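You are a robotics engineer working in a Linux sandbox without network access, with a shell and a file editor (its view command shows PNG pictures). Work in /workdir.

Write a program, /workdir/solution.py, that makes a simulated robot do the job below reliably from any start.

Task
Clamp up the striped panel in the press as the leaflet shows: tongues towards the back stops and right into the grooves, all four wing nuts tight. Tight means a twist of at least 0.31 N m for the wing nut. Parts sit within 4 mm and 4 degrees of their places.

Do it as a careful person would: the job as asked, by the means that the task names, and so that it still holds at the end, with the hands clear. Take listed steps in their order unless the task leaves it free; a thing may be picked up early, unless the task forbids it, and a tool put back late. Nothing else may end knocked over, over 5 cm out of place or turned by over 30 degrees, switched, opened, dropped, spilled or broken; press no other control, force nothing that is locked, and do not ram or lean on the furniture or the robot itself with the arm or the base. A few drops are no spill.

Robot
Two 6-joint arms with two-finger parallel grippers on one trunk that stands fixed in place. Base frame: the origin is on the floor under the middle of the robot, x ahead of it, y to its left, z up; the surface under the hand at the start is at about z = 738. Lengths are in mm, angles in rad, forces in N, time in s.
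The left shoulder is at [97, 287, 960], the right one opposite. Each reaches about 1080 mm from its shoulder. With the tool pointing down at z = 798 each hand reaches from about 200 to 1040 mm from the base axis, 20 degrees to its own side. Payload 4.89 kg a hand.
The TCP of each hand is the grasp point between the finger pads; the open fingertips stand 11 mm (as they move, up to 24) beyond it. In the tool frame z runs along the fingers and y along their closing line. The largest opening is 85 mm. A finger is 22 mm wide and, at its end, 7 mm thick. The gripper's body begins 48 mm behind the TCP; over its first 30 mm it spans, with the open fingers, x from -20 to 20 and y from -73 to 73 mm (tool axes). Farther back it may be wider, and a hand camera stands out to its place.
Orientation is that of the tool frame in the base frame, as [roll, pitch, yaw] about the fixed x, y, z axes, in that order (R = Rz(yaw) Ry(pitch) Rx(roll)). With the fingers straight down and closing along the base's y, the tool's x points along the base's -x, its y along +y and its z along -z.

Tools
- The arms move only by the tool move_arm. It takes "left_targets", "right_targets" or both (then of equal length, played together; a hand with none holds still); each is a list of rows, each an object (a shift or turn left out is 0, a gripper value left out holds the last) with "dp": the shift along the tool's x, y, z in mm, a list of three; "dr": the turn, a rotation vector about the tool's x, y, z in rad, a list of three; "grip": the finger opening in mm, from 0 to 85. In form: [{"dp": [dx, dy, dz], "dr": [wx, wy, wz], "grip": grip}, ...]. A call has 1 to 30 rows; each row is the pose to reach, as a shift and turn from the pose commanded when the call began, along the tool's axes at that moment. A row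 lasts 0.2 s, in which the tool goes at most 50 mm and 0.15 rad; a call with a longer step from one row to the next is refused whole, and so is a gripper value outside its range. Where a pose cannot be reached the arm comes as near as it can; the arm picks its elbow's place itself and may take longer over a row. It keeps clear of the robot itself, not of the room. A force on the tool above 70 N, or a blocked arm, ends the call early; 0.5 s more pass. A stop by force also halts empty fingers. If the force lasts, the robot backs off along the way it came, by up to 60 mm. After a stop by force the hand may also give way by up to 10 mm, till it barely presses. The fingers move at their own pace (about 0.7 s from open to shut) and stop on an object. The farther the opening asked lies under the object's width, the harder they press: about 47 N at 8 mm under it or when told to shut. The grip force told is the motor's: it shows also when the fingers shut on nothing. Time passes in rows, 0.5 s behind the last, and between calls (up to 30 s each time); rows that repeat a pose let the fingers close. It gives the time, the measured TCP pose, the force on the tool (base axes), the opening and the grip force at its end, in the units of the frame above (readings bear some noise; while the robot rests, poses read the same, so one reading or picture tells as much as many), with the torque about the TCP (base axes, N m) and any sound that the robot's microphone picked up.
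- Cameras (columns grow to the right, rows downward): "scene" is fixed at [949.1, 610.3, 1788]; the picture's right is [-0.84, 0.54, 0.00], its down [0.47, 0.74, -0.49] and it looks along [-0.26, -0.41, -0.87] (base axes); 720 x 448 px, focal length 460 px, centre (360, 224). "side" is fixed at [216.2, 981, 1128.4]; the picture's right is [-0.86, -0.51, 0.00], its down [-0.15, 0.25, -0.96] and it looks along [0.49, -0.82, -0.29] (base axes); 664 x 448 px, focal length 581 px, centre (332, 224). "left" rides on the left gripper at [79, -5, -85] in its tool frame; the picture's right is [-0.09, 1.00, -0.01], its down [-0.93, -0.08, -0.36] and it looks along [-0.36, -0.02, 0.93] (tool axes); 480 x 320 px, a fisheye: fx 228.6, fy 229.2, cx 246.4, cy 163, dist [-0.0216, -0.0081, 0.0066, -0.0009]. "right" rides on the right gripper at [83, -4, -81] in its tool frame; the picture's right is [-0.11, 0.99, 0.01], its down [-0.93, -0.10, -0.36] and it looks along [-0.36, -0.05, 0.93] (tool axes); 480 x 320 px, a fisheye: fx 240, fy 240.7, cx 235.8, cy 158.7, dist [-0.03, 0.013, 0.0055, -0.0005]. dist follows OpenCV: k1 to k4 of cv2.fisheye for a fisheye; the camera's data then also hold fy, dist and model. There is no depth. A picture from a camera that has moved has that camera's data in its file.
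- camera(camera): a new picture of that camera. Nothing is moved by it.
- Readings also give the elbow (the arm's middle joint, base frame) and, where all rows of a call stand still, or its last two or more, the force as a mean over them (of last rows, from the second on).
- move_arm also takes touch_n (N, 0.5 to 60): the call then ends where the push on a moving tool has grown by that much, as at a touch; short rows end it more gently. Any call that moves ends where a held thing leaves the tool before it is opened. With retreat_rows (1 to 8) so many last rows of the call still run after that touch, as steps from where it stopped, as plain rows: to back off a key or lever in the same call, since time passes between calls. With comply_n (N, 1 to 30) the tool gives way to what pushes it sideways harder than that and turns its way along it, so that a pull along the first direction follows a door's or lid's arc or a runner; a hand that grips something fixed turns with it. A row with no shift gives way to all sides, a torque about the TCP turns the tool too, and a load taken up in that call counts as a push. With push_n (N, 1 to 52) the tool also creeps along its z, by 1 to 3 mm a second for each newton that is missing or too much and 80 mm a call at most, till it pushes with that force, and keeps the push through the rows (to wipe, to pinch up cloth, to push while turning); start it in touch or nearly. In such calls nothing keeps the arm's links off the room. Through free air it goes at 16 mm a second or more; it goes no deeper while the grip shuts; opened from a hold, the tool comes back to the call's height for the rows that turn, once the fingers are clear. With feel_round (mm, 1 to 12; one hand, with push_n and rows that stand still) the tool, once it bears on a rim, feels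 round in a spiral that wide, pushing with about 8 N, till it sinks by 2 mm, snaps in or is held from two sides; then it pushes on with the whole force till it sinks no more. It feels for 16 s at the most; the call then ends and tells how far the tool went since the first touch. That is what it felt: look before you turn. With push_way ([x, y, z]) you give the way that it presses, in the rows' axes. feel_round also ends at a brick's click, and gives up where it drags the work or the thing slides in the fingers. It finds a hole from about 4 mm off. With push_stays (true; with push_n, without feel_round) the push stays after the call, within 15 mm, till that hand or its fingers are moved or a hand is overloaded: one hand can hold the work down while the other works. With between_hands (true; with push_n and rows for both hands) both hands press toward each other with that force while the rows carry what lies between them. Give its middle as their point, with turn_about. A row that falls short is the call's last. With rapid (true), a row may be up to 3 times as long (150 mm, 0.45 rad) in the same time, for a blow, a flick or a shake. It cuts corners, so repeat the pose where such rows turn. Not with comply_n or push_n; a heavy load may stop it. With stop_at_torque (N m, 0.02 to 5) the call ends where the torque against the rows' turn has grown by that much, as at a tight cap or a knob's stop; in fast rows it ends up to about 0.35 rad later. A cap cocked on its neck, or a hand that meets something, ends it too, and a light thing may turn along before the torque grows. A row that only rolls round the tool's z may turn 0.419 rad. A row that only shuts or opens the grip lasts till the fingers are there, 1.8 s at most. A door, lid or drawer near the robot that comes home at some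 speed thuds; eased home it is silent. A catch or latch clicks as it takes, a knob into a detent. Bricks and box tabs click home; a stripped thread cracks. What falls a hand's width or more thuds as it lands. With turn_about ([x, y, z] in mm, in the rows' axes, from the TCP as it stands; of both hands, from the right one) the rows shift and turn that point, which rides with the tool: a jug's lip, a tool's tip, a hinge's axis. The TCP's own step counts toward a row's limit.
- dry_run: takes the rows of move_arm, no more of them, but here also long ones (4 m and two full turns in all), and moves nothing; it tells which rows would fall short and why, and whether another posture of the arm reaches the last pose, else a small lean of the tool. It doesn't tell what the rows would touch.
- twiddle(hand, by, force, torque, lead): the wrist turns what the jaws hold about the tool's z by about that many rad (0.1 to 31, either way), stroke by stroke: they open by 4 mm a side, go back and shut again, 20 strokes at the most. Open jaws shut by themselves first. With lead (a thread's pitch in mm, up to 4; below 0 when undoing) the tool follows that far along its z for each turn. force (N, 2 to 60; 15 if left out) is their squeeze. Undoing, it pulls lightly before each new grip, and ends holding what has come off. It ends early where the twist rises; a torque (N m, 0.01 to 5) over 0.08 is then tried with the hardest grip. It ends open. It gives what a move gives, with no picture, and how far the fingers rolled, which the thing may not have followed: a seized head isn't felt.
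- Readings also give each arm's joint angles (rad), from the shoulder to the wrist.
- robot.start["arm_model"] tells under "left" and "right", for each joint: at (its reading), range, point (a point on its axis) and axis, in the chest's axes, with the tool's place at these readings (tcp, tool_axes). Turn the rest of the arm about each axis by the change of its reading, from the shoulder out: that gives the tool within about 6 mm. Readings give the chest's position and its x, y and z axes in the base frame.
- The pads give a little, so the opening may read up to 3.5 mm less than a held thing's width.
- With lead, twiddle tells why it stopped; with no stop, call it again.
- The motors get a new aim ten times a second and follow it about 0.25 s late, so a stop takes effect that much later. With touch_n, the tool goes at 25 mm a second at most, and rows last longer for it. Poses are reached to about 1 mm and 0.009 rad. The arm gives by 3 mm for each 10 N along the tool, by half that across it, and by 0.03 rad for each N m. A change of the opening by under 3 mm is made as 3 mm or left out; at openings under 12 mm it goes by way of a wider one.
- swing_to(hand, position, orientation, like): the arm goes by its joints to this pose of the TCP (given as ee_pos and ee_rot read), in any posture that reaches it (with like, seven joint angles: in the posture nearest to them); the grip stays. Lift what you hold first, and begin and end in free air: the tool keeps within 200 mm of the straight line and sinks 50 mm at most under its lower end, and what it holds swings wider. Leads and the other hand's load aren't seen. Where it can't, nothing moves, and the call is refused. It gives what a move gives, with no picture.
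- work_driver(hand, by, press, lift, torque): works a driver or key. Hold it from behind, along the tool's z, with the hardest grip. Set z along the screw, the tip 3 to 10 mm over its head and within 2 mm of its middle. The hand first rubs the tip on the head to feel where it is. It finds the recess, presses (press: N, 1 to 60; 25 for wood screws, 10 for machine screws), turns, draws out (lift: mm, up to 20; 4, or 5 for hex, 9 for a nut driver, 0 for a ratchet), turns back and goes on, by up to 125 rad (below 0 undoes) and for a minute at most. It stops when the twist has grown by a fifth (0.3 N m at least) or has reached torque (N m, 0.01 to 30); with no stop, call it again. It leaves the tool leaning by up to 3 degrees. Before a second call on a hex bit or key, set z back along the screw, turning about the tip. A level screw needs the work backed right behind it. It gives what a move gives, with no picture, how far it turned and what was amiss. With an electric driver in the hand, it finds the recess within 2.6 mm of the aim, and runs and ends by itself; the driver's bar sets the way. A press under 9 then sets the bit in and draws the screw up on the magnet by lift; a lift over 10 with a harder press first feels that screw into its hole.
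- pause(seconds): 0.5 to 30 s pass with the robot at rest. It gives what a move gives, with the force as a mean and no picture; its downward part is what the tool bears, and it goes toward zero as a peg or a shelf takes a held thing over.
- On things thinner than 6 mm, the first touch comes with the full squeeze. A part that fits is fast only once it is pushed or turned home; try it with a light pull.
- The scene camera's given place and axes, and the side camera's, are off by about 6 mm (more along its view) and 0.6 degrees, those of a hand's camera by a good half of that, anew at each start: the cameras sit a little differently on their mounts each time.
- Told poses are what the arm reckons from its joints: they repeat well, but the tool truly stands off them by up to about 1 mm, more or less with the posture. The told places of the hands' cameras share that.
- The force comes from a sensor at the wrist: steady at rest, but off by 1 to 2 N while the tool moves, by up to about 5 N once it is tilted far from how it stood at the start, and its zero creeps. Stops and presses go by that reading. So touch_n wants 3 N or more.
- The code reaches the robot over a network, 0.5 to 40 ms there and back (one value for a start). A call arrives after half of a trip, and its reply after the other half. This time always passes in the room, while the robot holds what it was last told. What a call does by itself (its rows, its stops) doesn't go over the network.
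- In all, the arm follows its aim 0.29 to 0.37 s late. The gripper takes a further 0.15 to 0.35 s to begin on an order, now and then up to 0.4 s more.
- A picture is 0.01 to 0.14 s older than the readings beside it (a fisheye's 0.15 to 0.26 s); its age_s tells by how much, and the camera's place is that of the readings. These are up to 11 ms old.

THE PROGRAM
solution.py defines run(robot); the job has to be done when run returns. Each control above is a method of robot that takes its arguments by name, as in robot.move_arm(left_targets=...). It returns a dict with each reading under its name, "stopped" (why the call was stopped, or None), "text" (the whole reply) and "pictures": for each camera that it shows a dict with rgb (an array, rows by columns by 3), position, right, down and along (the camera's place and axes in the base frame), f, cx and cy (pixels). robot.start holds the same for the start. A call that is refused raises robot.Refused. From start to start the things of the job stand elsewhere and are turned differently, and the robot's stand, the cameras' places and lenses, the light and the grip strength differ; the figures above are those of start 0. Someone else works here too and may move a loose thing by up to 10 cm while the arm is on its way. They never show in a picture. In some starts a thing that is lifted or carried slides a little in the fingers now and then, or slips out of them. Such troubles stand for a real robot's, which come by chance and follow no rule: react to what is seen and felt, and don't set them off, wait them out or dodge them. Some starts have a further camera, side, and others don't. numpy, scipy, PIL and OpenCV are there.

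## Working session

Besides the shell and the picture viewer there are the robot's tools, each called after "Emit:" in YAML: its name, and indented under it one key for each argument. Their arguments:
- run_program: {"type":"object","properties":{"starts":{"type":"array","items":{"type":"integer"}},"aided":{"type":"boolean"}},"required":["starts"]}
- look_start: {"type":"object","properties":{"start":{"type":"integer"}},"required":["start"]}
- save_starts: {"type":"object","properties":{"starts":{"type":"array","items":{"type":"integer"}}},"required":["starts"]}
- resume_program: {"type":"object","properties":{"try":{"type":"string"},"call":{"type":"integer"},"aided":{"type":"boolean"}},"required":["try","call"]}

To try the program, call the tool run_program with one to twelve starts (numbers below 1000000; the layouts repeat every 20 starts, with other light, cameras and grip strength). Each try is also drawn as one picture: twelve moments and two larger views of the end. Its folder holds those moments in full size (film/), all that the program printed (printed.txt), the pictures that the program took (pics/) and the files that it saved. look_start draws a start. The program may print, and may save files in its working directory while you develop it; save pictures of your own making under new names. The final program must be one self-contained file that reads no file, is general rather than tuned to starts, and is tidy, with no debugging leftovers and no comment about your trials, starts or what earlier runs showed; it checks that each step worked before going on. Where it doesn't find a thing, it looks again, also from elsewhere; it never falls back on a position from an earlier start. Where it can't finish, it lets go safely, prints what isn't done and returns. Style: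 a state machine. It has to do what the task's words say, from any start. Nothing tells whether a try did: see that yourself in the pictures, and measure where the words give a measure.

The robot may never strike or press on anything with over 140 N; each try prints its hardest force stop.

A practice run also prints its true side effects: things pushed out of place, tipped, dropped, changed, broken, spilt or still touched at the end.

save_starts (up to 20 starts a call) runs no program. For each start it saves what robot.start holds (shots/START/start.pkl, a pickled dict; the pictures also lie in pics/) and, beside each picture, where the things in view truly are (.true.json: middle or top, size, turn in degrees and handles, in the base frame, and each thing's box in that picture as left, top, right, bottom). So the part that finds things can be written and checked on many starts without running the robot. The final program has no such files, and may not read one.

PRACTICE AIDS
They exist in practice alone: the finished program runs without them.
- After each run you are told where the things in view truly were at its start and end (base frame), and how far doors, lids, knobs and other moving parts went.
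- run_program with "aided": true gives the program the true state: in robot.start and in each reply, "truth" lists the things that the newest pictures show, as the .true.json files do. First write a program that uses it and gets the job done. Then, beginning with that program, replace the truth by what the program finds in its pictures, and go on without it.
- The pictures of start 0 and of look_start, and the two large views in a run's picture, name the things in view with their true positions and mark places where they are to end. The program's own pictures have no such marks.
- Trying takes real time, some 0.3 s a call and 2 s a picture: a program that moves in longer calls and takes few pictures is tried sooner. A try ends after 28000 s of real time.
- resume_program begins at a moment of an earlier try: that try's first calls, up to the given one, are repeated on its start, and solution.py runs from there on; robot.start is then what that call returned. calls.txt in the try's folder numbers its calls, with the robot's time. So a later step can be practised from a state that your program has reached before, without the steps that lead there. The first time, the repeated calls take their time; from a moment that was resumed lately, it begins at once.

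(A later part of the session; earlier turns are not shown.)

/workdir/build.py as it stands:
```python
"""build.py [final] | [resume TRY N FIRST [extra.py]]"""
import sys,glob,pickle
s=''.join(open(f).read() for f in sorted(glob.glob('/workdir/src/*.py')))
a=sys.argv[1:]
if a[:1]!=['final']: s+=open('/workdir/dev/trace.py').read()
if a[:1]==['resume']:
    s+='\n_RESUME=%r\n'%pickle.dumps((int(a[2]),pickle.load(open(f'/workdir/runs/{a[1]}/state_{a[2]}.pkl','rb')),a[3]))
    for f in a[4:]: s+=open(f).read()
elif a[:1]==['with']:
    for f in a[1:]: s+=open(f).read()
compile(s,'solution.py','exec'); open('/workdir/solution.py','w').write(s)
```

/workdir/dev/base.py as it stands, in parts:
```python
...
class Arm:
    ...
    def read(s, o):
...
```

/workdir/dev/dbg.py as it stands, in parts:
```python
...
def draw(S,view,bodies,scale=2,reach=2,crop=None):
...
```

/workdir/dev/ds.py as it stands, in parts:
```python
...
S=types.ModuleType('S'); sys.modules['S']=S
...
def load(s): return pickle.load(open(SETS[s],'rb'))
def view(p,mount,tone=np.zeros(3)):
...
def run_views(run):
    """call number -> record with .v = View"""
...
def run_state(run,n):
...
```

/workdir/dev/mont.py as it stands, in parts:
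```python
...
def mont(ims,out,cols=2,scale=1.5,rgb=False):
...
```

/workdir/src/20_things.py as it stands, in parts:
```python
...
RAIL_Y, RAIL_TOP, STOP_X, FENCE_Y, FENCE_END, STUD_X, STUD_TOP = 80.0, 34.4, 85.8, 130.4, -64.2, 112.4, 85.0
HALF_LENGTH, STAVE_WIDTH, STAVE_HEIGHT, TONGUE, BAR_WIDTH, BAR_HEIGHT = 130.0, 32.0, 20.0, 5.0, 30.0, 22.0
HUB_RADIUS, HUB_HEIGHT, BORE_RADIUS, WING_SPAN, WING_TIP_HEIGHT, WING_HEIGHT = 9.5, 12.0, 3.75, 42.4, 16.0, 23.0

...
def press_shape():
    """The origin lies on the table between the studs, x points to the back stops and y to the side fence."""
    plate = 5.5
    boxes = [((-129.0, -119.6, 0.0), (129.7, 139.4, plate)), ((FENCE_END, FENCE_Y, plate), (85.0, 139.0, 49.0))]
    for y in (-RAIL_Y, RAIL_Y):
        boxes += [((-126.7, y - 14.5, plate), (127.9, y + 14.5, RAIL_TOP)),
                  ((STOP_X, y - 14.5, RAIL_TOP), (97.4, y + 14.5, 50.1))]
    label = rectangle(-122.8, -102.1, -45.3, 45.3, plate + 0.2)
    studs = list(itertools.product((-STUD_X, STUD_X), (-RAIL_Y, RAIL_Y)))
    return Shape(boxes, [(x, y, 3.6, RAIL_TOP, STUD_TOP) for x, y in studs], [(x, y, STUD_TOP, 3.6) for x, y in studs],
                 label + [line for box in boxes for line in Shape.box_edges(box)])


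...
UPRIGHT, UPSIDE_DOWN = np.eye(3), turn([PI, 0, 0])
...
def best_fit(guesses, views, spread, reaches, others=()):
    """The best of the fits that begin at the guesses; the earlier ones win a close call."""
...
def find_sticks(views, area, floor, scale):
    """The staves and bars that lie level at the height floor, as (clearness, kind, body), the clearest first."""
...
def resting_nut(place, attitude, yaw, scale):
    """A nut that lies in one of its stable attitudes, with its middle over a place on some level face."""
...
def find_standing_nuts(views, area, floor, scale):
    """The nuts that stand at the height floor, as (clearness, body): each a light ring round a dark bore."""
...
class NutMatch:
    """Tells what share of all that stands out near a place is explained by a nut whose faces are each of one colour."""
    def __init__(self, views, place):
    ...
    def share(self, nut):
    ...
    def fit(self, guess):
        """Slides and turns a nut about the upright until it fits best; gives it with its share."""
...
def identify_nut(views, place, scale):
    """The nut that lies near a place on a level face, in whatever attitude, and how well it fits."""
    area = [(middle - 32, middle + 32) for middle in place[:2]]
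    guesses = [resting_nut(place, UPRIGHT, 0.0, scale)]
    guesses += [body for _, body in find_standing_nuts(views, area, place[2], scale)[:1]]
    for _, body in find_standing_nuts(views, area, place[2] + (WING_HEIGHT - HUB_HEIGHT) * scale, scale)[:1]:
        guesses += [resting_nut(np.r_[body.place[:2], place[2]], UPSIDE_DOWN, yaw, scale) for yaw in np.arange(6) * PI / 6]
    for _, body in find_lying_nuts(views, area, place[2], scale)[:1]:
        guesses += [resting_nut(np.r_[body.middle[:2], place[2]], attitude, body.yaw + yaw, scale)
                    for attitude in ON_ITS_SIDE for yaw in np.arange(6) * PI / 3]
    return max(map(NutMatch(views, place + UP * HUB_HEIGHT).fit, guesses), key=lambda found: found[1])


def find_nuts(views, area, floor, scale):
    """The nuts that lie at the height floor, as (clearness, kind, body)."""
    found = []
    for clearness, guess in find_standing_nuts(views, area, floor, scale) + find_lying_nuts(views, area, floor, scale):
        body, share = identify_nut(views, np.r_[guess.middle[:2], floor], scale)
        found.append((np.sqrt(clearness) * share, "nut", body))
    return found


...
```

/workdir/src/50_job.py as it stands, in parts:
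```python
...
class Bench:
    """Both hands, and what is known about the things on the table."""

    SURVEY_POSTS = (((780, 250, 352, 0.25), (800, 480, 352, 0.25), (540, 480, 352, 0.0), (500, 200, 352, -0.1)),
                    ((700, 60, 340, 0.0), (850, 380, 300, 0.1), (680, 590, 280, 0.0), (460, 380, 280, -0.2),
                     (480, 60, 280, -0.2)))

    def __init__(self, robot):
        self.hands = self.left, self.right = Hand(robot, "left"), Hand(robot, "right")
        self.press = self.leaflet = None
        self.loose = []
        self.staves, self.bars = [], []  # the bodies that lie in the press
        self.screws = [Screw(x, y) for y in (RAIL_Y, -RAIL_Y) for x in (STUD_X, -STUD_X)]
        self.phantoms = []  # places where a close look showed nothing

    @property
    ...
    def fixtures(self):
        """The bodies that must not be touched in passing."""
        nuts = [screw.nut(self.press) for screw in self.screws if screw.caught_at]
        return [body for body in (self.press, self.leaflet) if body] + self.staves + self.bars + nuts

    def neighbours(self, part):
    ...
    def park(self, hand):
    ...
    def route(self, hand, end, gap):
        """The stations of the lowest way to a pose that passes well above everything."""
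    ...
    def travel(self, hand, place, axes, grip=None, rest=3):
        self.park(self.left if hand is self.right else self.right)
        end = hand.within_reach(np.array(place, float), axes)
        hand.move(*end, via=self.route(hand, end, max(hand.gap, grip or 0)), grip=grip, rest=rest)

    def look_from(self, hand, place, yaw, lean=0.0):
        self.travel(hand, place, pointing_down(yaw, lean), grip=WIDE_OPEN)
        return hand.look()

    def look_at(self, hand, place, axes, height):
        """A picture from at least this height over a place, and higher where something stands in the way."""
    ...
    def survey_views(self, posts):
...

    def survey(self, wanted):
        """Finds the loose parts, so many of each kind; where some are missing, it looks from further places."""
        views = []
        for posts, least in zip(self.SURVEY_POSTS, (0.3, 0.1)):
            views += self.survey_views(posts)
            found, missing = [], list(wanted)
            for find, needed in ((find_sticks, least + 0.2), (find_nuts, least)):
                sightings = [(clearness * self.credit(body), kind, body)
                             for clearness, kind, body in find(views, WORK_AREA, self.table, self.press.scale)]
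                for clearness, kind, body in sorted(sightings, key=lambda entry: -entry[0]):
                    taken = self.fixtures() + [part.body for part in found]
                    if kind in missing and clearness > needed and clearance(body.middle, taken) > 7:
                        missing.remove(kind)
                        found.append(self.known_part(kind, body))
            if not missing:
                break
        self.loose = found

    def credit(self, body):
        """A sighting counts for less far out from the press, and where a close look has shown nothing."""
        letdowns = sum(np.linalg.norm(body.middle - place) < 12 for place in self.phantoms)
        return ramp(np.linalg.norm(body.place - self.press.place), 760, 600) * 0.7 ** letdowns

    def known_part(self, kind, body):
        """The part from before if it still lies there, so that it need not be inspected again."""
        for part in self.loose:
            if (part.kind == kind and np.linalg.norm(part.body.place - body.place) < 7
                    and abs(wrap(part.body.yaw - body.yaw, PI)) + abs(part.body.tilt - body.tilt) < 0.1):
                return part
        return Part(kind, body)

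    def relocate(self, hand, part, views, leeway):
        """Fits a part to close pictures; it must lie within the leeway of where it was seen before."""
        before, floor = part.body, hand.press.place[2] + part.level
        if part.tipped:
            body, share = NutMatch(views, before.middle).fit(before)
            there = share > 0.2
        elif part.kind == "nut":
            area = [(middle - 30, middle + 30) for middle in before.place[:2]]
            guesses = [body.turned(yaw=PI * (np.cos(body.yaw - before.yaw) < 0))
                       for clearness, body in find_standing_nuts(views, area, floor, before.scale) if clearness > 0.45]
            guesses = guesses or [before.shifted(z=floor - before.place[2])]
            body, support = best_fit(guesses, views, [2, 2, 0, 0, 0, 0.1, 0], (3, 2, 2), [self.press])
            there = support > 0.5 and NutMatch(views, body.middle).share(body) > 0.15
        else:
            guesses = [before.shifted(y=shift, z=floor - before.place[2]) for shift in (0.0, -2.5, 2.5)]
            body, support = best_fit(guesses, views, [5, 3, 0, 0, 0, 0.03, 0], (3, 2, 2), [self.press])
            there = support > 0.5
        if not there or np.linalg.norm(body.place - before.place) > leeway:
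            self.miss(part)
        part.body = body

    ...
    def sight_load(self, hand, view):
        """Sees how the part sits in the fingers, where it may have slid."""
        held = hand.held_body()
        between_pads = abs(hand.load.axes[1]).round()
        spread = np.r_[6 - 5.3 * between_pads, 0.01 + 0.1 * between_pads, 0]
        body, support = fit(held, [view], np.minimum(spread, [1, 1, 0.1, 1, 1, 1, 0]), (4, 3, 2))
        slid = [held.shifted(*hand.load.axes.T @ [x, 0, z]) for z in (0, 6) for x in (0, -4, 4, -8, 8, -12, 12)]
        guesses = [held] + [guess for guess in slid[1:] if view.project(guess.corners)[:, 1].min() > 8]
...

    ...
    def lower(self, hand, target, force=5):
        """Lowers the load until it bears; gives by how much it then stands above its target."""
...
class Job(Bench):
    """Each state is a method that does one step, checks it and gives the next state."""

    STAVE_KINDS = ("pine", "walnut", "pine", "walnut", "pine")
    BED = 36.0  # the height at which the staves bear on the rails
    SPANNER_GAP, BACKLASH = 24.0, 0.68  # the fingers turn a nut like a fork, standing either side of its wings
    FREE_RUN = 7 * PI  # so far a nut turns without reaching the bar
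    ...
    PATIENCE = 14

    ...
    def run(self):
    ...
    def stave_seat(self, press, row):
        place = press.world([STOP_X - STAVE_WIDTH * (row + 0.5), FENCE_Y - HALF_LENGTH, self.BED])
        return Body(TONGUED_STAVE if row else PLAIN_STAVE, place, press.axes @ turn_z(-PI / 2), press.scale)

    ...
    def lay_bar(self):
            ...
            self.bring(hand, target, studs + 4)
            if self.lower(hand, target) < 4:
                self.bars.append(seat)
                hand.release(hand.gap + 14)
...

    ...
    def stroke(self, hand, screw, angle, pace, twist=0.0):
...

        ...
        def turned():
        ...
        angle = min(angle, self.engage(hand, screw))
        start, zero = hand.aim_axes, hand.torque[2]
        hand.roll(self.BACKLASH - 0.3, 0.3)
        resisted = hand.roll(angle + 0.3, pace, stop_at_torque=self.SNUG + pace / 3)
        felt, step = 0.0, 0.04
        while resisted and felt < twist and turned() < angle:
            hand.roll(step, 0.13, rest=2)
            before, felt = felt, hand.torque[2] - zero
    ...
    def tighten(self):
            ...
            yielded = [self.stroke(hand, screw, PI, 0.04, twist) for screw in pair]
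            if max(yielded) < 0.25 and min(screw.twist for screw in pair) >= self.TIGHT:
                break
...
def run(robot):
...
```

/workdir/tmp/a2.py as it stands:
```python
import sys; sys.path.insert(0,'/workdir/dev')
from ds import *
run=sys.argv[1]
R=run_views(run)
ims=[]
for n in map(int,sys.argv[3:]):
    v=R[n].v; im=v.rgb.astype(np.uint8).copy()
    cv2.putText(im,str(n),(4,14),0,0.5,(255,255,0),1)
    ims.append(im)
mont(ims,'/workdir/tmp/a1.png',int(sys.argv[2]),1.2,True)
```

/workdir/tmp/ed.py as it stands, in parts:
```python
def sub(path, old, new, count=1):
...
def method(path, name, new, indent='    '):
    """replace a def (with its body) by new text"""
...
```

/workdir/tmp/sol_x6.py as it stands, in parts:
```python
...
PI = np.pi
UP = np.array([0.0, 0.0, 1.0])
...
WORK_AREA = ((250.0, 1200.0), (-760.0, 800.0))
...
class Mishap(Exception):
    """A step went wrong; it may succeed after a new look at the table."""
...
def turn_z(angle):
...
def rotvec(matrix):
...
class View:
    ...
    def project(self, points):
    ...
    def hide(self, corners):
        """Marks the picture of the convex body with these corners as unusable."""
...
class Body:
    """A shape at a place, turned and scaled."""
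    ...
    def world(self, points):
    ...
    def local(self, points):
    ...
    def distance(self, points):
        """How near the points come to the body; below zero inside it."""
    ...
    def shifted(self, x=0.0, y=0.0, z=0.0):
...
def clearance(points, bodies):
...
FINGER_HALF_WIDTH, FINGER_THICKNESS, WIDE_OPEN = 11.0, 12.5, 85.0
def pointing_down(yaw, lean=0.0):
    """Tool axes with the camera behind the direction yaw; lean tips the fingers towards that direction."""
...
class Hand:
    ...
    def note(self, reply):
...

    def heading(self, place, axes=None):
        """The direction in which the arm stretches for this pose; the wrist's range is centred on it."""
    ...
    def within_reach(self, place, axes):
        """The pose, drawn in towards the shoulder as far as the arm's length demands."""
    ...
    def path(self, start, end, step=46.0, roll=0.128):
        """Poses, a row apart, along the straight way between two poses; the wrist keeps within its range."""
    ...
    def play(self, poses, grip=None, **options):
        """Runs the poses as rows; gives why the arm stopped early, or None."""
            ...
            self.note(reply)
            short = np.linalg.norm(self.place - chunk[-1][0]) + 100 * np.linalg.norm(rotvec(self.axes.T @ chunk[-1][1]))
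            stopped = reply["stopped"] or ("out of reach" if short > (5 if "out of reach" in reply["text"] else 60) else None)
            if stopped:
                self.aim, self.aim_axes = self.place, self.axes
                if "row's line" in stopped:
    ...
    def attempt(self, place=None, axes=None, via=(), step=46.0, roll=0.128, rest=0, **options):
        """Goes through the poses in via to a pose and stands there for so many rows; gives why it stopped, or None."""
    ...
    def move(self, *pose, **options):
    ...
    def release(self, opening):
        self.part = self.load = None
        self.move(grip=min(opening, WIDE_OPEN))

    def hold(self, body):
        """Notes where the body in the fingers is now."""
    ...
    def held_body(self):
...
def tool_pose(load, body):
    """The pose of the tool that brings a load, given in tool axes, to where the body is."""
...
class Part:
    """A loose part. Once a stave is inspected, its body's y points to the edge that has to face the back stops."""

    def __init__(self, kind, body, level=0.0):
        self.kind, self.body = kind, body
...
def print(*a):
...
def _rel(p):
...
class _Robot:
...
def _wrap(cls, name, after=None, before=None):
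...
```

View /workdir/tmp/a1.png

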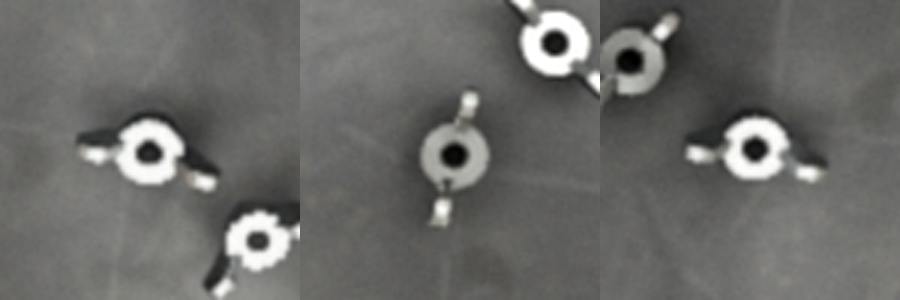

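```bash
cd /workdir && cp -r src bak/src_031 && cd tmp && cat > e1.py <<'E'
from ed import *
sub(T,'''    guesses += [body for _, body in find_standing_nuts(views, area, place[2], scale)[:1]]
    for _, body in find_standing_nuts(views, area, place[2] + (WING_HEIGHT - HUB_HEIGHT) * scale, scale)[:1]:
        guesses += [resting_nut(np.r_[body.place[:2], place[2]], UPSIDE_DOWN, yaw, scale) for yaw in np.arange(6) * PI / 6]
''','''    for attitude, rise in ((UPRIGHT, 0.0), (UPSIDE_DOWN, WING_HEIGHT - HUB_HEIGHT)):
        for _, body in find_standing_nuts(views, area, place[2] + rise * scale, scale)[:1]:
            guesses += [resting_nut(np.r_[body.place[:2], place[2]], attitude, body.yaw + yaw, scale)
                        for yaw in np.arange(6) * PI / 6]
''')
sub(J,'''            guesses = [body.turned(yaw=PI * (np.cos(body.yaw - before.yaw) < 0))
                       for clearness, body in find_standing_nuts(views, area, floor, before.scale) if clearness > 0.45]
            guesses = guesses or [before.shifted(z=floor - before.place[2])]
            body, support = best_fit(guesses, views, [2, 2, 0, 0, 0, 0.1, 0], (3, 2, 2), [self.press])
            there = support > 0.5 and NutMatch(views, body.middle).share(body) > 0.15
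''','''            guesses = [before.shifted(z=floor - before.place[2])]
            guesses += [body.turned(yaw=PI * (np.cos(body.yaw - before.yaw) < 0))
                        for clearness, body in find_standing_nuts(views, area, floor, before.scale) if clearness > 0.45]
            body, support = best_fit(guesses, views, [2, 2, 0, 0, 0, 0.1, 0], (3, 2, 2), [self.press])
            there = support > 0.5 and NutMatch(views, body.middle).share(body) > 0.15
''')
sub(J,'''        body, support = fit(held, [view], np.minimum(spread, [1, 1, 0.1, 1, 1, 1, 0]), (4, 3, 2))
''','''        depth = 0.1 if hand.part.kind == "nut" else 3.0
        body, support = fit(held, [view], np.minimum(spread, [1, 1, depth, 1, 1, 1, 0]), (4, 3, 2))
''')
sub(J,'''        hand.move(*end, via=self.route(hand, end, max(hand.gap, grip or 0)), grip=grip, rest=rest)
''','''        hand.move(*end, via=self.route(hand, end, max(hand.gap, grip or 0)), grip=grip, rest=rest)
        if hand.distance(*end) > 2.2:
            hand.aim, hand.aim_axes = hand.place, hand.axes
            hand.move(*end, rest=rest)
''')
sub(H,'''            short = np.linalg.norm(self.place - chunk[-1][0]) + 100 * np.linalg.norm(rotvec(self.axes.T @ chunk[-1][1]))
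            stopped = reply["stopped"] or ("out of reach" if short > (5 if "out of reach" in reply["text"] else 60) else None)
            if stopped:
''','''            short = self.distance(*chunk[-1]) > (5 if "out of reach" in reply["text"] else 60)
            if stopped := reply["stopped"] or ("out of reach" if short else None):
''')
sub(H,'''    def heading(self, place, axes=None):''','''    def distance(self, place, axes):
        """How far the hand stands off a pose; a hundredth of a radian counts as a millimetre."""
        return np.linalg.norm(self.place - place) + 100 * np.linalg.norm(rotvec(self.axes.T @ axes))

    def heading(self, place, axes=None):''')
sub(H,'''        self.move(grip=min(opening, WIDE_OPEN))''','''        self.attempt(grip=min(opening, WIDE_OPEN))''')
sub(J,'''            if self.lower(hand, target) < 4:
''','''            if self.lower(hand, target) < 7:
''')
sub(J,'''        start, zero = hand.aim_axes, hand.torque[2]
''','''        start, zero, unloaded = hand.aim_axes, hand.torque[2], hand.force
''')
sub(J,'''        while resisted and felt < twist and turned() < angle:
''','''        while resisted and felt < twist and turned() < angle and np.linalg.norm(hand.force - unloaded) < 12:
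''')
sub(J,'''min(screw.twist for screw in pair) >= self.TIGHT:''','''min(screw.twist for screw in pair) > 0.8 * self.TIGHT:''')
E
python3 e1.py && cd .. && grep -B1 "sight_load \(pine\|walnut\)" runs/031*/trace.txt | grep best_fit | sed 's/.*sup/sup/' | awk '{printf "%s %s; ", $2, $NF}' | tr -d ']'; echo; grep -h " check_panel" runs/031*/trace.txt | python3 -c "
import sys,numpy as np
A=np.array([x for l in sys.stdin for x in eval(l.split('check_panel')[1])]); print(len(A),np.percentile(A,[0,1,10,50,90,99,100],axis=0))"
```

```text
1.00 0.15; 0.92 -2.44; 0.97 -1.82; 0.91 -2.44; 0.92 -1.84; 0.89 -1.16; 0.86 -4.18; 0.86 -1.28; 0.87 -2.16; 0.91 -1.55; 0.91 -1.51; 0.77 -6.41; 0.99 -0.65; 0.89 -1.49; 0.85 -1.15; 0.86 -0.91; 0.76 ; 0.88 -1.46; 0.90 -2.17; 0.90 -1.43; 1.00 -1.75; 0.85 -2.32; 1.00 -0.76; 0.97 -2.02; 0.99 -1.33; 1.00 -5.16; 1.00 -0.47; 0.98 -1.95; 1.00 -2.84; 0.90 -6.53; 1.00 -0.62; 1.00 0.16; 0.99 -1.23; 0.99 -1.47; 0.94 -1.86; 0.95 ; 1.00 -1.43; 0.96 -1.34; 1.00 -0.11; 0.94 -1.91; 0.97 -0.86; 
410 [[-1.2    0.   ]
 [-1.182  0.1  ]
 [-1.     0.2  ]
 [-0.2    0.4  ]
 [ 0.5    0.8  ]
 [ 7.164  1.3  ]
 [ 8.5    1.4  ]]
```

```bash
cd /workdir && cat > tmp/a5.py <<'E'
import re,glob
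for f in sorted(glob.glob('/workdir/runs/0[23][01]_*/trace.txt')):
    L=open(f).read().split('\n')
    for i,l in enumerate(L):
        if m:=re.search(r'^\s*(\d+).*sight_load (pine|walnut) None \[(.*?)\] slid \[(.*?)\] mrad \[(.*?)\]',l):
            b=re.search(r'sup (\S+) moved \[(.*?)\]',L[i-1]); low=next(float(x.split()[-1]) for x in L[i:] if ' lower ' in x)
            mv=list(map(float,b[2].split()))
            if abs(mv[2])>3 or abs(low)>3: print(f.split('/')[-2],m[1],m[2],'sup',b[1],mv,'slid',m[4].split(),m[5].split(),'lower',low)
E
python3 tmp/a5.py
```

```text
020_start62 93 pine sup 1.00 [-0.3, -0.11, -2.7] slid ['-0.2', '-0.75', '0.01'] ['-3.', '-1.', '7.'] lower 3.55
020_start62 121 walnut sup 0.92 [-0.98, -0.06, -5.44] slid ['1.05', '-0.06', '5.82'] ['1.', '58.', '3.'] lower -1.52
020_start94 220 pine sup 0.89 [-0.64, -0.09, -3.49] slid ['-0.14', '-0.65', '0.01'] ['-6.', '40.', '4.'] lower 4.63
020_start96 121 walnut sup 0.74 [-9.76, 0.22, -3.07] slid ['-0.45', '-0.05', '0.01'] ['0.', '-15.', '5.'] lower 0.06
020_start98 188 walnut sup 0.87 [-2.7, -0.14, -3.29] slid ['0.06', '-0.76', '0.01'] ['-3.', '2.', '5.'] lower 3.38
020_start99 119 walnut sup 0.85 [-8.76, 0.13, -11.53] slid ['8.9', '0.13', '11.71'] ['8.', '143.', '3.'] lower -1.89
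030_start80 174 walnut sup 0.94 [-0.75, 0.06, -4.65] slid ['0.76', '0.06', '4.74'] ['7.', '-0.', '-0.'] lower -0.88
030_start81 121 walnut sup 0.95 [-1.6, 0.44, -6.42] slid ['1.55', '0.43', '6.21'] ['-4.', '73.', '-2.'] lower -2.25
030_start90 213 walnut sup 0.95 [-0.02, -0.13, -2.0] slid ['-0.31', '-0.5', '0.01'] ['-2.', '-4.', '2.'] lower 3.96
030_start97 262 pine sup 0.89 [-0.09, -0.34, -3.16] slid ['-0.48', '-0.91', '0.01'] ['-3.', '-14.', '4.'] lower -0.06
030_start99 151 pine sup 0.95 [0.25, 0.16, -5.92] slid ['-0.76', '1.14', '0.02'] ['-6.', '-15.', '-18.'] lower 4.01
031_start83 115 walnut sup 0.86 [-3.1, 0.21, -4.18] slid ['-0.36', '0.87', '0.02'] ['1.', '-1.', '-3.'] lower 0.81
031_start84 120 walnut sup 0.77 [-5.7, 0.14, -6.41] slid ['5.46', '0.13', '6.14'] ['9.', '1.', '1.'] lower -2.43
031_start87 90 pine sup 1.00 [0.54, -0.39, -5.16] slid ['-0.57', '1.43', '0.01'] ['5.', '16.', '-10.'] lower 8.08
031_start87 213 walnut sup 0.90 [0.88, -0.28, -6.53] slid ['0.92', '0.3', '6.84'] ['-4.', '56.', '-3.'] lower -1.75
```

```bash
cd /workdir && cat > tmp/a6.py <<'E'
import re,glob,numpy as np
N={}
for f in sorted(glob.glob('/workdir/runs/017_*/trace.txt')+glob.glob('/workdir/runs/0[23][01]_*/trace.txt')):
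    L=open(f).read().split('\n')
    for i,l in enumerate(L):
        if m:=re.search(r'gap (\S+)',l): g=float(m[1])
        if m:=re.search(r'^\s*(\d+).*sight_load (nut) \w+ \[(.*?)\] slid \[(.*?)\] mrad \[(.*?)\]',l):
            low=next(float(x.split()[-1]) for x in L[i:] if ' lower ' in x)
            s=np.array(m[4].split(),float); a=np.array(m[5].split(),float); N[g>30]=N.get(g>30,0)+1
            if abs(s).max()>1.8 or abs(a).max()>60: print(f.split('/')[-2],m[1],g,s,a,'lower',low)
        if 'slipped out' in l: print(f.split('/')[-2],l)
print(N)
E
python3 tmp/a6.py
```

```text
017_start60 385 43.2 [-0.7   0.03 -0.73] [ -1. -77.   0.] lower -2.91
017_start60 469 43.2 [1.79 0.27 0.33] [ -0. 107.  -0.] lower -1.02
017_start60 481 43.2 [-1.7   0.18  0.26] [   2. -115.   -1.] lower -2.87
017_start61 279 18.4 [-4.13  0.14  4.53] [ -1. -91.  -1.] lower -4.11
017_start61 302 41.2 [-0.95 -0.07  1.96] [ 1. -9. -1.] lower -2.8
017_start62  313  562.0 PRINT Trouble: the nut slipped out of the fingers.
017_start63 317 44.7 [ 1.   -0.22  0.32] [ 1. 64. -2.] lower -0.93
017_start63 382 44.7 [-1.81 -0.4   0.39] [   0. -109.   -3.] lower -0.15
017_start64 276 40.5 [-1.57  0.59  1.95] [ -0. -13.   1.] lower -1.15
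017_start64 348 40.5 [ 2.4   0.19 -1.16] [ 6. 19. -3.] lower 2.06
017_start64 372 40.0 [ 4.63 -0.44 -3.48] [ 2. 21.  0.] lower 4.85
017_start64 378 39.6 [-3.29 -0.48  4.33] [ 1. 27.  2.] lower 1.46
017_start64 453 40.7 [ 2.6  -0.62 -3.15] [  1. -49.  -2.] lower 2.96
017_start64 637 17.9 [-5.39  0.04  6.24] [  1. -41.   1.] lower -3.2
017_start66 303 17.7 [-6.88 -0.05  6.85] [   1. -100.    0.] lower -6.38
017_start66 321 39.6 [-2.26  0.3   1.85] [ -1. -19.   1.] lower -1.31
017_start66 333 39.6 [-0.55 -0.08 -1.44] [ -1. -94.   2.] lower -1.16
017_start66 405 39.6 [0.52 0.18 1.44] [ -4. 124.   3.] lower -3.15
017_start66 464 39.6 [-1.96 -0.19  1.8 ] [ 1.  0. -2.] lower -0.78
017_start66 470 39.6 [-2.23  0.06 -0.79] [   2. -150.   -1.] lower -0.6
017_start66 535 39.6 [-2.16 -0.13  2.96] [ 4. 13. -5.] lower -1.85
017_start66 551 39.6 [-1.7   0.21  2.11] [ 1. 11. -1.] lower -1.32
017_start66 557 39.6 [-1.81 -0.24 -0.43] [  -0. -111.   -1.] lower -0.87
017_start68 387 40.3 [ 1.33 -0.04  0.1 ] [  1. 115.  -0.] lower 1.22
017_start68 393 40.3 [-0.79 -0.07 -0.31] [  -2. -118.    2.] lower -0.78
017_start68 458 40.3 [ 2.06 -0.26  0.45] [ -1. 129.  -0.] lower -0.84
017_start69 269 42.2 [-1.99  0.38  1.88] [ -1. -22.   1.] lower -0.79
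017_start69 275 42.2 [-0.59 -0.31 -1.33] [  1. -84.  -2.] lower 0.11
017_start69 281 42.2 [-1.06 -0.14  0.83] [ -1. -67.  -0.] lower -0.97
017_start69 311 42.2 [-0.9   0.15  0.14] [ -0. -62.   1.] lower -0.8
017_start69 323 42.2 [0.88 0.51 0.88] [-2. 67.  2.] lower -1.49
017_start69 454 42.2 [-1.72 -0.34  0.4 ] [  4. -84.  -4.] lower -2.45
017_start69 545 42.2 [1.06 0.13 0.66] [  2. 100.  -3.] lower -1.27
020_start91 436 17.5 [-3.57 -0.4   4.6 ] [ -1. -31.  -1.] lower -4.12
030_start80 428 19.1 [-4.39 -0.05  4.37] [ -0. -44.   0.] lower -3.68
030_start82 334 20.4 [-5.79  0.35  5.44] [  2. -61.  -0.] lower -4.46
030_start93 675 19.2 [-5.2  -0.08  5.87] [ -0. -79.   4.] lower -5.48
030_start95 591 20.3 [-4.58  0.47  4.81] [  3. -75.  -3.] lower -3.88
031_start82 333 20.4 [-5.52  0.52  5.66] [  4. -47.  -3.] lower -4.86
031_start82 464 20.4 [-3.86  0.05  3.68] [ -0. -62.  -0.] lower -3.32
031_start83  302  568.1 PRINT Trouble: the nut slipped out of the fingers.
031_start83 350 20.0 [-4.05  0.52  3.59] [  2. -65.  -1.] lower -1.72
031_start83  479  879.0 PRINT Trouble: the nut slipped out of the fingers.
031_start84 481 17.9 [-3.53 -0.37  4.53] [ -1. -47.  -1.] lower -3.39
031_start86 492 17.5 [-5.77  0.18  5.4 ] [   0. -101.    0.] lower -4.6
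031_start87 391 19.9 [-4.72  0.29  4.16] [  1. -63.   0.] lower -3.31
031_start89 305 18.8 [-5.2   0.09  5.29] [  0. -51.   1.] lower -4.46
031_start89 497 18.8 [-5.68 -0.16  5.62] [  0. -73.  -2.] lower -5.12
{True: 101, False: 112}
```

```bash
cd /workdir && cd tmp && cat > e2.py <<'E'
from ed import *
method(J,'sight_load','''
    def sight_load(self, hand, view):
        """Sees how the part sits in the fingers, where it may have slid; a nut is too small to show its depth."""
        held = hand.held_body()
        between_pads = abs(hand.load.axes[1]).round()
        depths = (0.0,) if hand.part.kind == "nut" else (0.0, 6.0)
        spread = np.r_[6 - 5.3 * between_pads[:2], max(depths), 0.01 + 0.1 * between_pads, 0]
        body, support = fit(held, [view], np.minimum(spread, [1, 1, 3, 1, 1, 1, 0]), (4, 3, 2))
        slid = [held.shifted(*hand.load.axes.T @ [x, 0, z]) for z in depths for x in (0, -4, 4, -8, 8, -12, 12)]
        guesses = [held] + [guess for guess in slid[1:] if view.project(guess.corners)[:, 1].min() > 8]
        other, other_support = best_fit(guesses, [view], spread, (8, 5, 3, 2))
        if max(support, other_support) < 0.55:
            raise Mishap(f"the {hand.part.kind} sits askew in the fingers")
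        hand.hold(other if other_support > support + 0.08 else body)
''')
E
python3 e2.py; cat > a7.py <<'E'
import sys,re; sys.path.insert(0,'/workdir/dev')
from ds import *
from multiprocessing import Pool
def one(run):
    R=run_views(run); out=[]; ims=[]
    L=open(f'/workdir/runs/{run}/trace.txt').read().split('\n')
    job=run_state(run,200); s=job.press.scale
    for i,l in enumerate(L):
        m=re.search(r'^\s*(\d+).*sight_load (nut) None \[(.*?)\] slid \[(.*?)\] mrad \[(.*?)\]',l)
        if not m: continue
        n=int(m[1]); lp=np.array(m[3].split(),float)-np.array(m[4].split(),float); r=R[n]
        if r.gap>30 or R[max(k for k in R if k<n)].gap<r.gap+3: continue
        yaw=np.arctan2(-r.axes[1,0],-r.axes[0,0])
        held=S.Body(S.NUT,r.place+r.axes@lp,S.turn_z(yaw),s)
        sp=np.array([6,.7,0,.01,.11,.01,0])
        b,su=S.fit(held,[r.v],np.minimum(sp,1),(4,3,2))
        o,so=S.best_fit([held.shifted(x) for x in (0,-4,4,-8,8,-12,12)],[r.v],sp,(8,5,3,2))
        out.append('%.2f(%.1f)%s'%(su,held.local(b.place)[0],' >%.2f(%.1f)'%(so,held.local(o.place)[0]) if so>su+.05 else ''))
        if su<0.62:
            c=(r.v.project(b.middle)*4).astype(int); ims.append(draw(S,r.v,[b],4)[c[1]-150:c[1]+150,c[0]-120:c[0]+120])
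    return run[-2:]+' '+' | '.join(out),ims
if __name__=='__main__':
    runs=[f.split('/')[-1] for p in sys.argv[1:] for f in sorted(glob.glob(f'/workdir/runs/{p}*'))]
    I=[]
    for o,ims in Pool(2).map(one,runs): print(o); I+=ims
    if I: mont(I[:10],'/workdir/tmp/a1.png',5,1,True)
E
python3 a7.py 020 030 031
```

```text
62 0.87(-0.2) | 0.74(-0.3) | 0.64(-0.0) | 0.82(-0.1)
90 0.82(0.2) | 0.79(0.1) | 0.89(0.2) | 0.87(-0.2) | 0.89(-0.0)
91 0.85(-0.4) | 0.85(-0.6) | 0.79(-0.6) | 0.95(0.2)
92 0.74(0.6) | 0.89(0.2) | 0.87(-0.1) | 0.89(0.1)
93 0.89(-0.3) | 0.87(0.9) >0.92(1.2) | 0.74(0.0) | 0.97(0.6)
94 0.87(-0.3) | 0.62(1.0) | 0.87(0.3) | 0.87(-0.6)
95 
96 0.79(0.2) >0.87(-0.7) | 0.85(-0.1) | 0.79(-0.0) | 0.95(-0.1)
97 
98 0.84(0.3) >0.90(0.6) | 0.77(0.2) | 0.74(0.6) | 0.58(0.7) >0.68(0.8)
99 0.87(0.1) | 0.82(-0.1) | 0.79(0.0) | 0.84(0.1)
80 0.79(0.0) >0.85(0.1) | 0.92(-0.4) | 0.87(0.1) | 0.87(0.0)
81 0.78(-0.3) | 0.77(0.2) | 0.87(0.5) | 0.87(0.8)
82 0.79(-0.0) | 0.85(-0.1) | 0.80(0.2) | 0.85(0.3)
90 0.68(-0.0) | 0.66(-0.1) | 0.71(0.0) | 0.84(-0.2)
93 0.85(-0.1) >0.90(-0.1) | 0.87(0.2) | 0.87(-0.3) | 0.77(-0.3)
95 0.85(-0.2) | 0.76(-0.5) | 0.79(-0.2) | 0.82(0.1)
97 0.85(0.2) | 0.68(0.5) | 0.91(0.4) | 0.82(0.7)
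99 0.82(-0.2) | 0.87(-0.1) | 0.87(-0.3) | 0.69(0.5) >0.74(0.7)
82 0.72(-0.2) | 0.88(0.3) | 0.82(0.1) | 0.92(0.0)
83 0.79(0.3) >0.85(0.4) | 0.92(-0.2) | 0.87(-0.1) | 0.82(0.5)
84 0.82(0.4) | 0.87(0.1) | 0.82(-0.2) | 0.79(0.5)
85 0.78(0.0) | 0.79(-0.1) | 0.67(0.2) | 0.92(-0.4)
86 0.90(0.0) | 0.92(-0.2) | 0.67(0.4) | 0.87(0.4)
87 0.82(0.2) | 0.90(0.0) | 0.82(-0.6)
88 0.72(0.1) | 0.87(0.5) | 0.87(-0.0) | 0.92(0.4)
89 0.89(-0.3) | 0.87(-0.4) | 0.68(-0.5) >0.82(-0.7) | 0.89(-0.2)
```

View /workdir/tmp/a1.png

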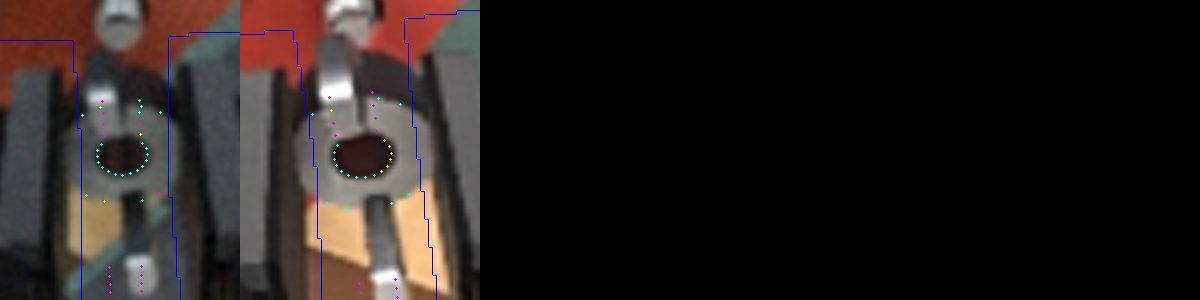

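```bash
cd /workdir && sed -i 's/= 9.5, 12.0, 3.75, 42.4/= 9.5, 12.0, 3.5, 42.4/' src/20_things.py && cd tmp && python3 a7.py 020 031 | head -20; grep -h "MARK nut" ../runs/019*/trace.txt | head -3 | cut -c1-400
```

```text
62 0.79(-0.0) | 0.70(-0.2) | 0.55(0.2) | 0.68(0.1)
90 0.70(0.3) | 0.65(0.3) >0.78(-6.4) | 0.78(0.3) | 0.73(-0.0) | 0.89(0.1)
91 0.92(-0.2) | 0.89(-0.4) | 0.84(-0.4) | 0.92(0.4)
92 0.74(0.9) | 0.89(0.3) | 0.81(-0.0) | 0.86(0.2)
93 0.89(-0.1) | 0.89(1.1) >0.95(1.5) | 0.73(0.1) | 0.97(0.7)
94 0.77(-0.2) >0.87(-0.2) | 0.62(1.1) | 0.82(0.4) >0.87(0.6) | 0.87(-0.4)
95 
96 0.76(0.4) | 0.77(0.1) | 0.82(0.1) | 0.92(0.1)
97 
98 0.81(0.7) | 0.68(0.3) | 0.74(0.6) | 0.41(0.8) >0.61(0.9)
99 0.86(0.3) | 0.81(0.0) | 0.70(0.1) | 0.79(0.3)
82 0.68(0.1) >0.77(-0.1) | 0.82(0.3) | 0.74(0.1) | 0.82(0.1)
83 0.74(0.5) | 0.82(-0.1) | 0.74(0.3) | 0.77(0.6)
84 0.76(0.6) | 0.79(0.3) | 0.79(0.1) | 0.79(0.6)
85 0.63(-0.1) >0.70(-0.1) | 0.79(0.1) | 0.64(0.3) | 0.92(-0.2)
86 0.87(0.2) | 0.92(-0.1) | 0.72(0.7) | 0.90(0.5)
87 0.79(0.3) >0.87(0.5) | 0.93(0.1) | 0.71(-0.3)
88 0.64(0.3) | 0.86(0.6) >0.92(1.0) | 0.62(0.3) >0.70(0.5) | 0.92(0.5)
89 0.68(-0.1) >0.84(-0.2) | 0.86(-0.1) | 0.76(-0.4) | 0.89(0.1)
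 117  199.7 MARK nut {'name': 'wing nut', 'centre': [424.0, -119.0, 749.0], 'size': [44.0, 20.0, 23.0], 'yaw': 52.0, 'tilt': 123, 'foot_top_z': [734.0, 763.0]}
 125  217.7 MARK nut {'name': 'wing nut', 'centre': [564.0, 150.0, 752.0], 'size': [44.0, 20.0, 23.0], 'yaw': -99.0, 'tilt': 0, 'foot_top_z': [741.0, 764.0]}
 134  240.2 MARK nut {'name': 'wing nut', 'centre': [673.0, -44.0, 758.0], 'size': [44.0, 20.0, 23.0], 'yaw': 179.0, 'tilt': 0, 'foot_top_z': [747.0, 770.0]}
```

```bash
cd /workdir && sed -i 's/= 9.5, 12.0, 3.5, 42.4/= 9.5, 12.0, 3.75, 42.4/' src/20_things.py && cd tmp && cat > e3.py <<'E'
from ed import *
import re
sub(J,'if max(support, other_support) < 0.55:','if max(support, other_support) < 0.5:')
sub(T,'''HALF_LENGTH, STAVE_WIDTH,''','''PLATE, BED = 5.5, 36.0  # the top of the press's plate, and the height at which the staves bear on the rails
HALF_LENGTH, STAVE_WIDTH,''')
s=open(T).read(); s=s.replace('    plate = 5.5\n',''); s=re.sub(r'(?<=, )plate\b','PLATE',s); open(T,'w').write(s)
sub(J,'''    BED = 36.0  # the height at which the staves bear on the rails
''','')
sub(J,'self.BED','BED',0)
method(J,'survey','''
    def survey(self, wanted):
        """Finds the loose parts, so many of each kind; where some are missing, it looks from further places."""
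        views, fallen = [], []
        for posts, least in zip(self.SURVEY_POSTS, (0.3, 0.1)):
            views += self.survey_views(posts)
            sticks = find_sticks(views, WORK_AREA, self.table, self.press.scale)
            found, missing = [], list(wanted)
            for sightings, needed in ((sticks, least + 0.2), (self.nuts_on(0.0, views, WORK_AREA) + fallen, least)):
                for clearness, kind, body in sorted(sightings, key=lambda entry: -entry[0] * self.credit(entry[2])):
                    taken = self.fixtures() + [part.body for part in found]
                    if kind in missing and clearness * self.credit(body) > needed and clearance(body.middle, taken) > 5:
                        missing.remove(kind)
                        found.append(self.known_part(kind, body))
            if not missing or posts is self.SURVEY_POSTS[-1]:
                break
            if "nut" in missing and self.bars:
                fallen = self.search_press()
        self.loose = found

    def level_at(self, place):
        """How far above the table the topmost face of the press and its work is at a place."""
        bodies = [self.press, *self.staves, *self.bars]
        levels = np.array(self.LEVELS) * self.press.scale
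        return max((level for level in levels if clearance([*place[:2], self.table + level - 2], bodies) < 0), default=0.0)

    def nuts_on(self, level, views, area):
        return [(clearness, "nut", body) for clearness, body in find_nuts(views, area, self.table + level, self.press.scale)
                if abs(self.level_at(body.middle) - level) < 1]

    def search_press(self):
        """Looks for nuts that have fallen on the plate, the panel or a bar."""
        views = []
        for hand, x in itertools.product(self.hands, (-90, 30, 150)):
            views.append(self.look_at(hand, self.press.world([x, hand.side * 45, 0]), pointing_down(self.press.yaw), 190))
        for view, nut in itertools.product(views, self.screwed_nuts()):
            view.hide(nut.corners)
        area = [(middle - 190, middle + 190) for middle in self.press.place[:2]]
        return [found for level in self.LEVELS for found in self.nuts_on(level * self.press.scale, views, area)]
''')
sub(J,'''        nuts = [screw.nut(self.press) for screw in self.screws if screw.caught_at]
        return [body for body in (self.press, self.leaflet) if body] + self.staves + self.bars + nuts
''','''        return [body for body in (self.press, self.leaflet) if body] + self.staves + self.bars + self.screwed_nuts()

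    def screwed_nuts(self):
        return [screw.nut(self.press) for screw in self.screws if screw.caught_at]
''')
sub(J,'''                     (480, 60, 280, -0.2)))
''','''                     (480, 60, 280, -0.2)))
    LEVELS = (PLATE, BED + STAVE_HEIGHT, BED + STAVE_HEIGHT + BAR_HEIGHT)
''')
sub(J,'''        return Part(kind, body)
''','''        return Part(kind, body, self.level_at(body.middle) if kind == "nut" else 0.0)
''')
sub(T,'''as (clearness, kind, body)."""
    found = []
    for clearness, guess''','''as (clearness, body)."""
    found = []
    for clearness, guess''')
sub(T,'''share, "nut", body))''','''share, body))''')
sub(G,'def __init__(self, kind, body, level=0.0):','def __init__(self, kind, body, level):')
E
python3 e3.py; grep -n "PLATE" ../src/20_things.py; cat > chaos.py <<'E'

# drops a carried nut at a random point over the press; skips the running down so that many drops fit in one try
_C = {'left': DROPS, 'rng': np.random.default_rng(SEED), 'truth': []}
Job.PATIENCE = 25
_bring = Bench.bring
def _bring2(s, hand, target, height):
    if hand.part.kind in KINDS and _C['left'] > 0:
        _C['left'] -= 1
        place, axes = tool_pose(hand.load, target); end = hand.within_reach(place + UP * (height + 12), axes)
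        s.park(s.left if hand is s.right else s.right)
        st = [(hand.aim, hand.aim_axes), *s.route(hand, end, hand.gap), end]
        poses = [p for a, b in zip(st, st[1:]) for p in hand.path(a, b)] + [end] * 2
        over = [i for i, p in enumerate(poses) if abs(s.press.local(p[0])[:2]).max() < SPAN]
        k = max(_C['rng'].choice(over) - 2, 0)
        if k > 3: hand.play(poses[:k - 3]); poses = poses[k - 3:]; k = 3
        rows = [{"dp": ((p - hand.aim) @ hand.aim_axes).tolist(), "dr": rotvec(hand.aim_axes.T @ a).tolist()} for p, a in poses[:k + 5]]
        rows[k]['grip'] = hand.gap + 8
        hand.note(hand.robot.move_arm(**{f"{hand.name}_targets": rows})); hand.aim, hand.aim_axes = poses[:k + 5][-1]
        hand.part = hand.load = None
        raise Mishap("DROP")
    return _bring(s, hand, target, height)
Bench.bring = _bring2
_ga = _Robot.__getattr__
def _ga2(s, k):
    f = _ga(s, k)
    def g(**kw):
        o = f(**kw)
        if k == 'camera': _C['truth'] += o.get('truth') or []
        return o
    return g
_Robot.__getattr__ = _ga2
def _tr(s, r, *a):
    U = []
    for t in _C['truth']:
        if any(k in t['name'].replace('walnut', 'WAL').split() or (k == 'walnut' and k in t['name']) for k in KINDS) and not any(np.linalg.norm(np.subtract(t['centre'], u['centre'])) < 6 for u in U): U.append(t)
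    return 'TRUTH ' + '; '.join('%s y%d t%s' % (_rel(t['centre']).round(), t['yaw'], t.get('tilt')) for t in U)
_wrap(Bench, 'survey', _tr, lambda *a: _C['truth'].clear())
_wrap(Bench, 'search_press', lambda s, r: '; '.join('%.2f %s t%.0f' % (c, _rel(b.middle).round(), np.degrees(b.tilt)) for c, _, b in sorted(r, key=lambda e: -e[0])[:4]))
if 'nut' in KINDS: Job.run_down = lambda s: s.withdraw
E
cd ..; (echo "DROPS, SEED, KINDS, SPAN = 6, 1, ('nut',), 130"; cat tmp/chaos.py) > tmp/x10.py; ls runs/031_start88/state_28*; python3 build.py resume 031_start88 288 choose_step tmp/x10.py
```

```text
6:PLATE, BED = 5.5, 36.0  # the top of the press's plate, and the height at which the staves bear on the rails
18:    boxes = [((-129.0, -119.6, 0.0), (129.7, 139.4, PLATE)), ((FENCE_END, FENCE_Y, PLATE), (85.0, 139.0, 49.0))]
20:        boxes += [((-126.7, y - 14.5, PLATE), (127.9, y + 14.5, RAIL_TOP)),
22:    label = rectangle(-122.8, -102.1, -45.3, 45.3, PLATE + 0.2)
runs/031_start88/state_282.pkl
runs/031_start88/state_288.pkl
```

Emit:
resume_program:
  try: "031_start88"
  call: 288
  aided: true

```text
start 88: the program ran to its end; ended at 880 s after 154 calls; force stops 0; side effects: none; picture: runs/032_start88/film.png
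truly, at the start (base frame, mm): grooved pine stave middle [774.0, 572.0, 756.0], turned -144.0 degrees; walnut stave middle [783.0, 375.0, 756.0], turned 173.0 degrees; middle pine stave middle [768.0, 289.0, 756.0], turned -19.0 degrees; walnut stave middle [699.0, 448.0, 756.0], turned 4.0 degrees; tongued pine stave middle [709.0, -483.0, 756.0], turned 14.0 degrees; red clamp bar middle [455.0, -104.0, 757.0], turned 175.0 degrees; red clamp bar middle [772.0, 223.0, 757.0], turned -14.0 degrees; wing nut middle [625.0, -212.0, 757.0], turned -98.0 degrees; wing nut middle [767.0, -234.0, 757.0], turned -169.0 degrees; wing nut middle [501.0, -336.0, 757.0], turned 169.0 degrees; wing nut middle [632.0, -370.0, 757.0], turned -39.0 degrees
truly, at the end (base frame, mm): grooved pine stave middle [799.0, 35.0, 791.0], turned -93.0 degrees; walnut stave middle [771.0, 36.0, 791.0], turned -93.0 degrees; middle pine stave middle [740.0, 37.0, 791.0], turned -93.0 degrees; walnut stave middle [709.0, 39.0, 791.0], turned -93.0 degrees; tongued pine stave middle [678.0, 41.0, 791.0], turned -93.0 degrees; red clamp bar middle [729.0, -39.0, 811.0], turned 177.0 degrees; red clamp bar middle [736.0, 115.0, 811.0], turned -3.0 degrees; wing nut middle [748.0, -3.0, 809.0], turned -174.0 degrees; wing nut middle [767.0, -234.0, 757.0], turned -169.0 degrees; wing nut middle [501.0, -336.0, 757.0], turned 169.0 degrees; wing nut middle [632.0, -370.0, 757.0], turned -39.0 degrees
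[301] Trouble: DROP.
[373] Trouble: the nut is not where it was seen.
[439] Cannot go on: a nut lies where no hand can take it.
[442] Not done: only 0 of 4 nuts are tight.
```

```bash
cd /workdir && python3 dev/t.py 032_start88 300 442 'survey|search|identify|best_grasp|PRINT' | cut -c1-220;  python3 dev/t.py 032_start88 366 373; python3 tmp/a2.py 032_start88 2 $(python3 -c "
import sys; sys.path.insert(0,'dev')
from ds import *
print(*[k for k in run_views('032_start88') if 360<k<=373][-4:])")
```

```text
301 PRINT Trouble: DROP.
338 search_press 0.12 [110. 71. 86.] t180
361 survey nut [-210.95 -385.63 -0.3 ] 168.7; nut [49.56 -270.57 -0.3 ] 11.2; nut [-78.46 -414.02 -0.3 ] 140.6; nut [109.97 71.47 96.59] 108.7
361 survey TRUTH [19. -41. 62.] y-174 t90; [49. -271. 10.] y-169 t0; [-211. -386. 10.] y169 t0; [-79. -414. 10.] y-39 t0
368 identify_nut [84.65 53.82 96.59] 131.4 tilt 180 share 0.26
368 best_grasp nut left [0. 3.03 -3.19] [0. -0.43 0.9 ] play 14.0 room 2.5
373 PRINT Trouble: the nut is not where it was seen.
409 search_press 0.13 [-109. 24. 16.] t180; 0.12 [109. 74. 86.] t180; 0.08 [95. 55. 16.] t0
432 survey nut [-210.95 -385.63 -0.3 ] 168.7; nut [49.56 -270.57 -0.3 ] 11.2; nut [-78.46 -414.02 -0.3 ] 140.6; nut [-109.03 24.46 27.25] 68.0
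432 survey TRUTH [19. -41. 62.] y-174 t90; [49. -271. 10.] y-169 t0; [-211. -386. 10.] y169 t0; [-79. -414. 10.] y-39 t0
439 identify_nut [-117.33 21.47 19.13] 88.9 tilt 123 share 0.37
439 best_grasp nut left [-0. 14.33 5.99] [-0. -0.84 0.54] play 14.0 room -8.2
439 PRINT Cannot go on: a nut lies where no hand can take it.
442 PRINT Not done: only 0 of 4 nuts are tight.
367 . l 17 [110.66 71.26 188.89] F [-0.6 0.6 0.7] Tz 0.0 gap 84.8 
368 identify_nut [84.65 53.82 96.59] 131.4 tilt 180 share 0.26
368 best_grasp nut left [0. 3.03 -3.19] [0. -0.43 0.9 ] play 14.0 room 2.5
369 . l 9 [87.01 55.66 188.89] F [-2.1 1.4 -0.3] Tz 0.18 gap 84.8 
371 . l 1 [87.01 55.66 188.79] F [-2.3 1.1 -0.3] Tz 0.2 gap 54.8 
372 . l 11 [94.63 57.44 128.89] F [-1.8 1.1 0.5] Tz 0.15 gap 54.8 
373 PRINT Trouble: the nut is not where it was seen.
373 STATE recover
```

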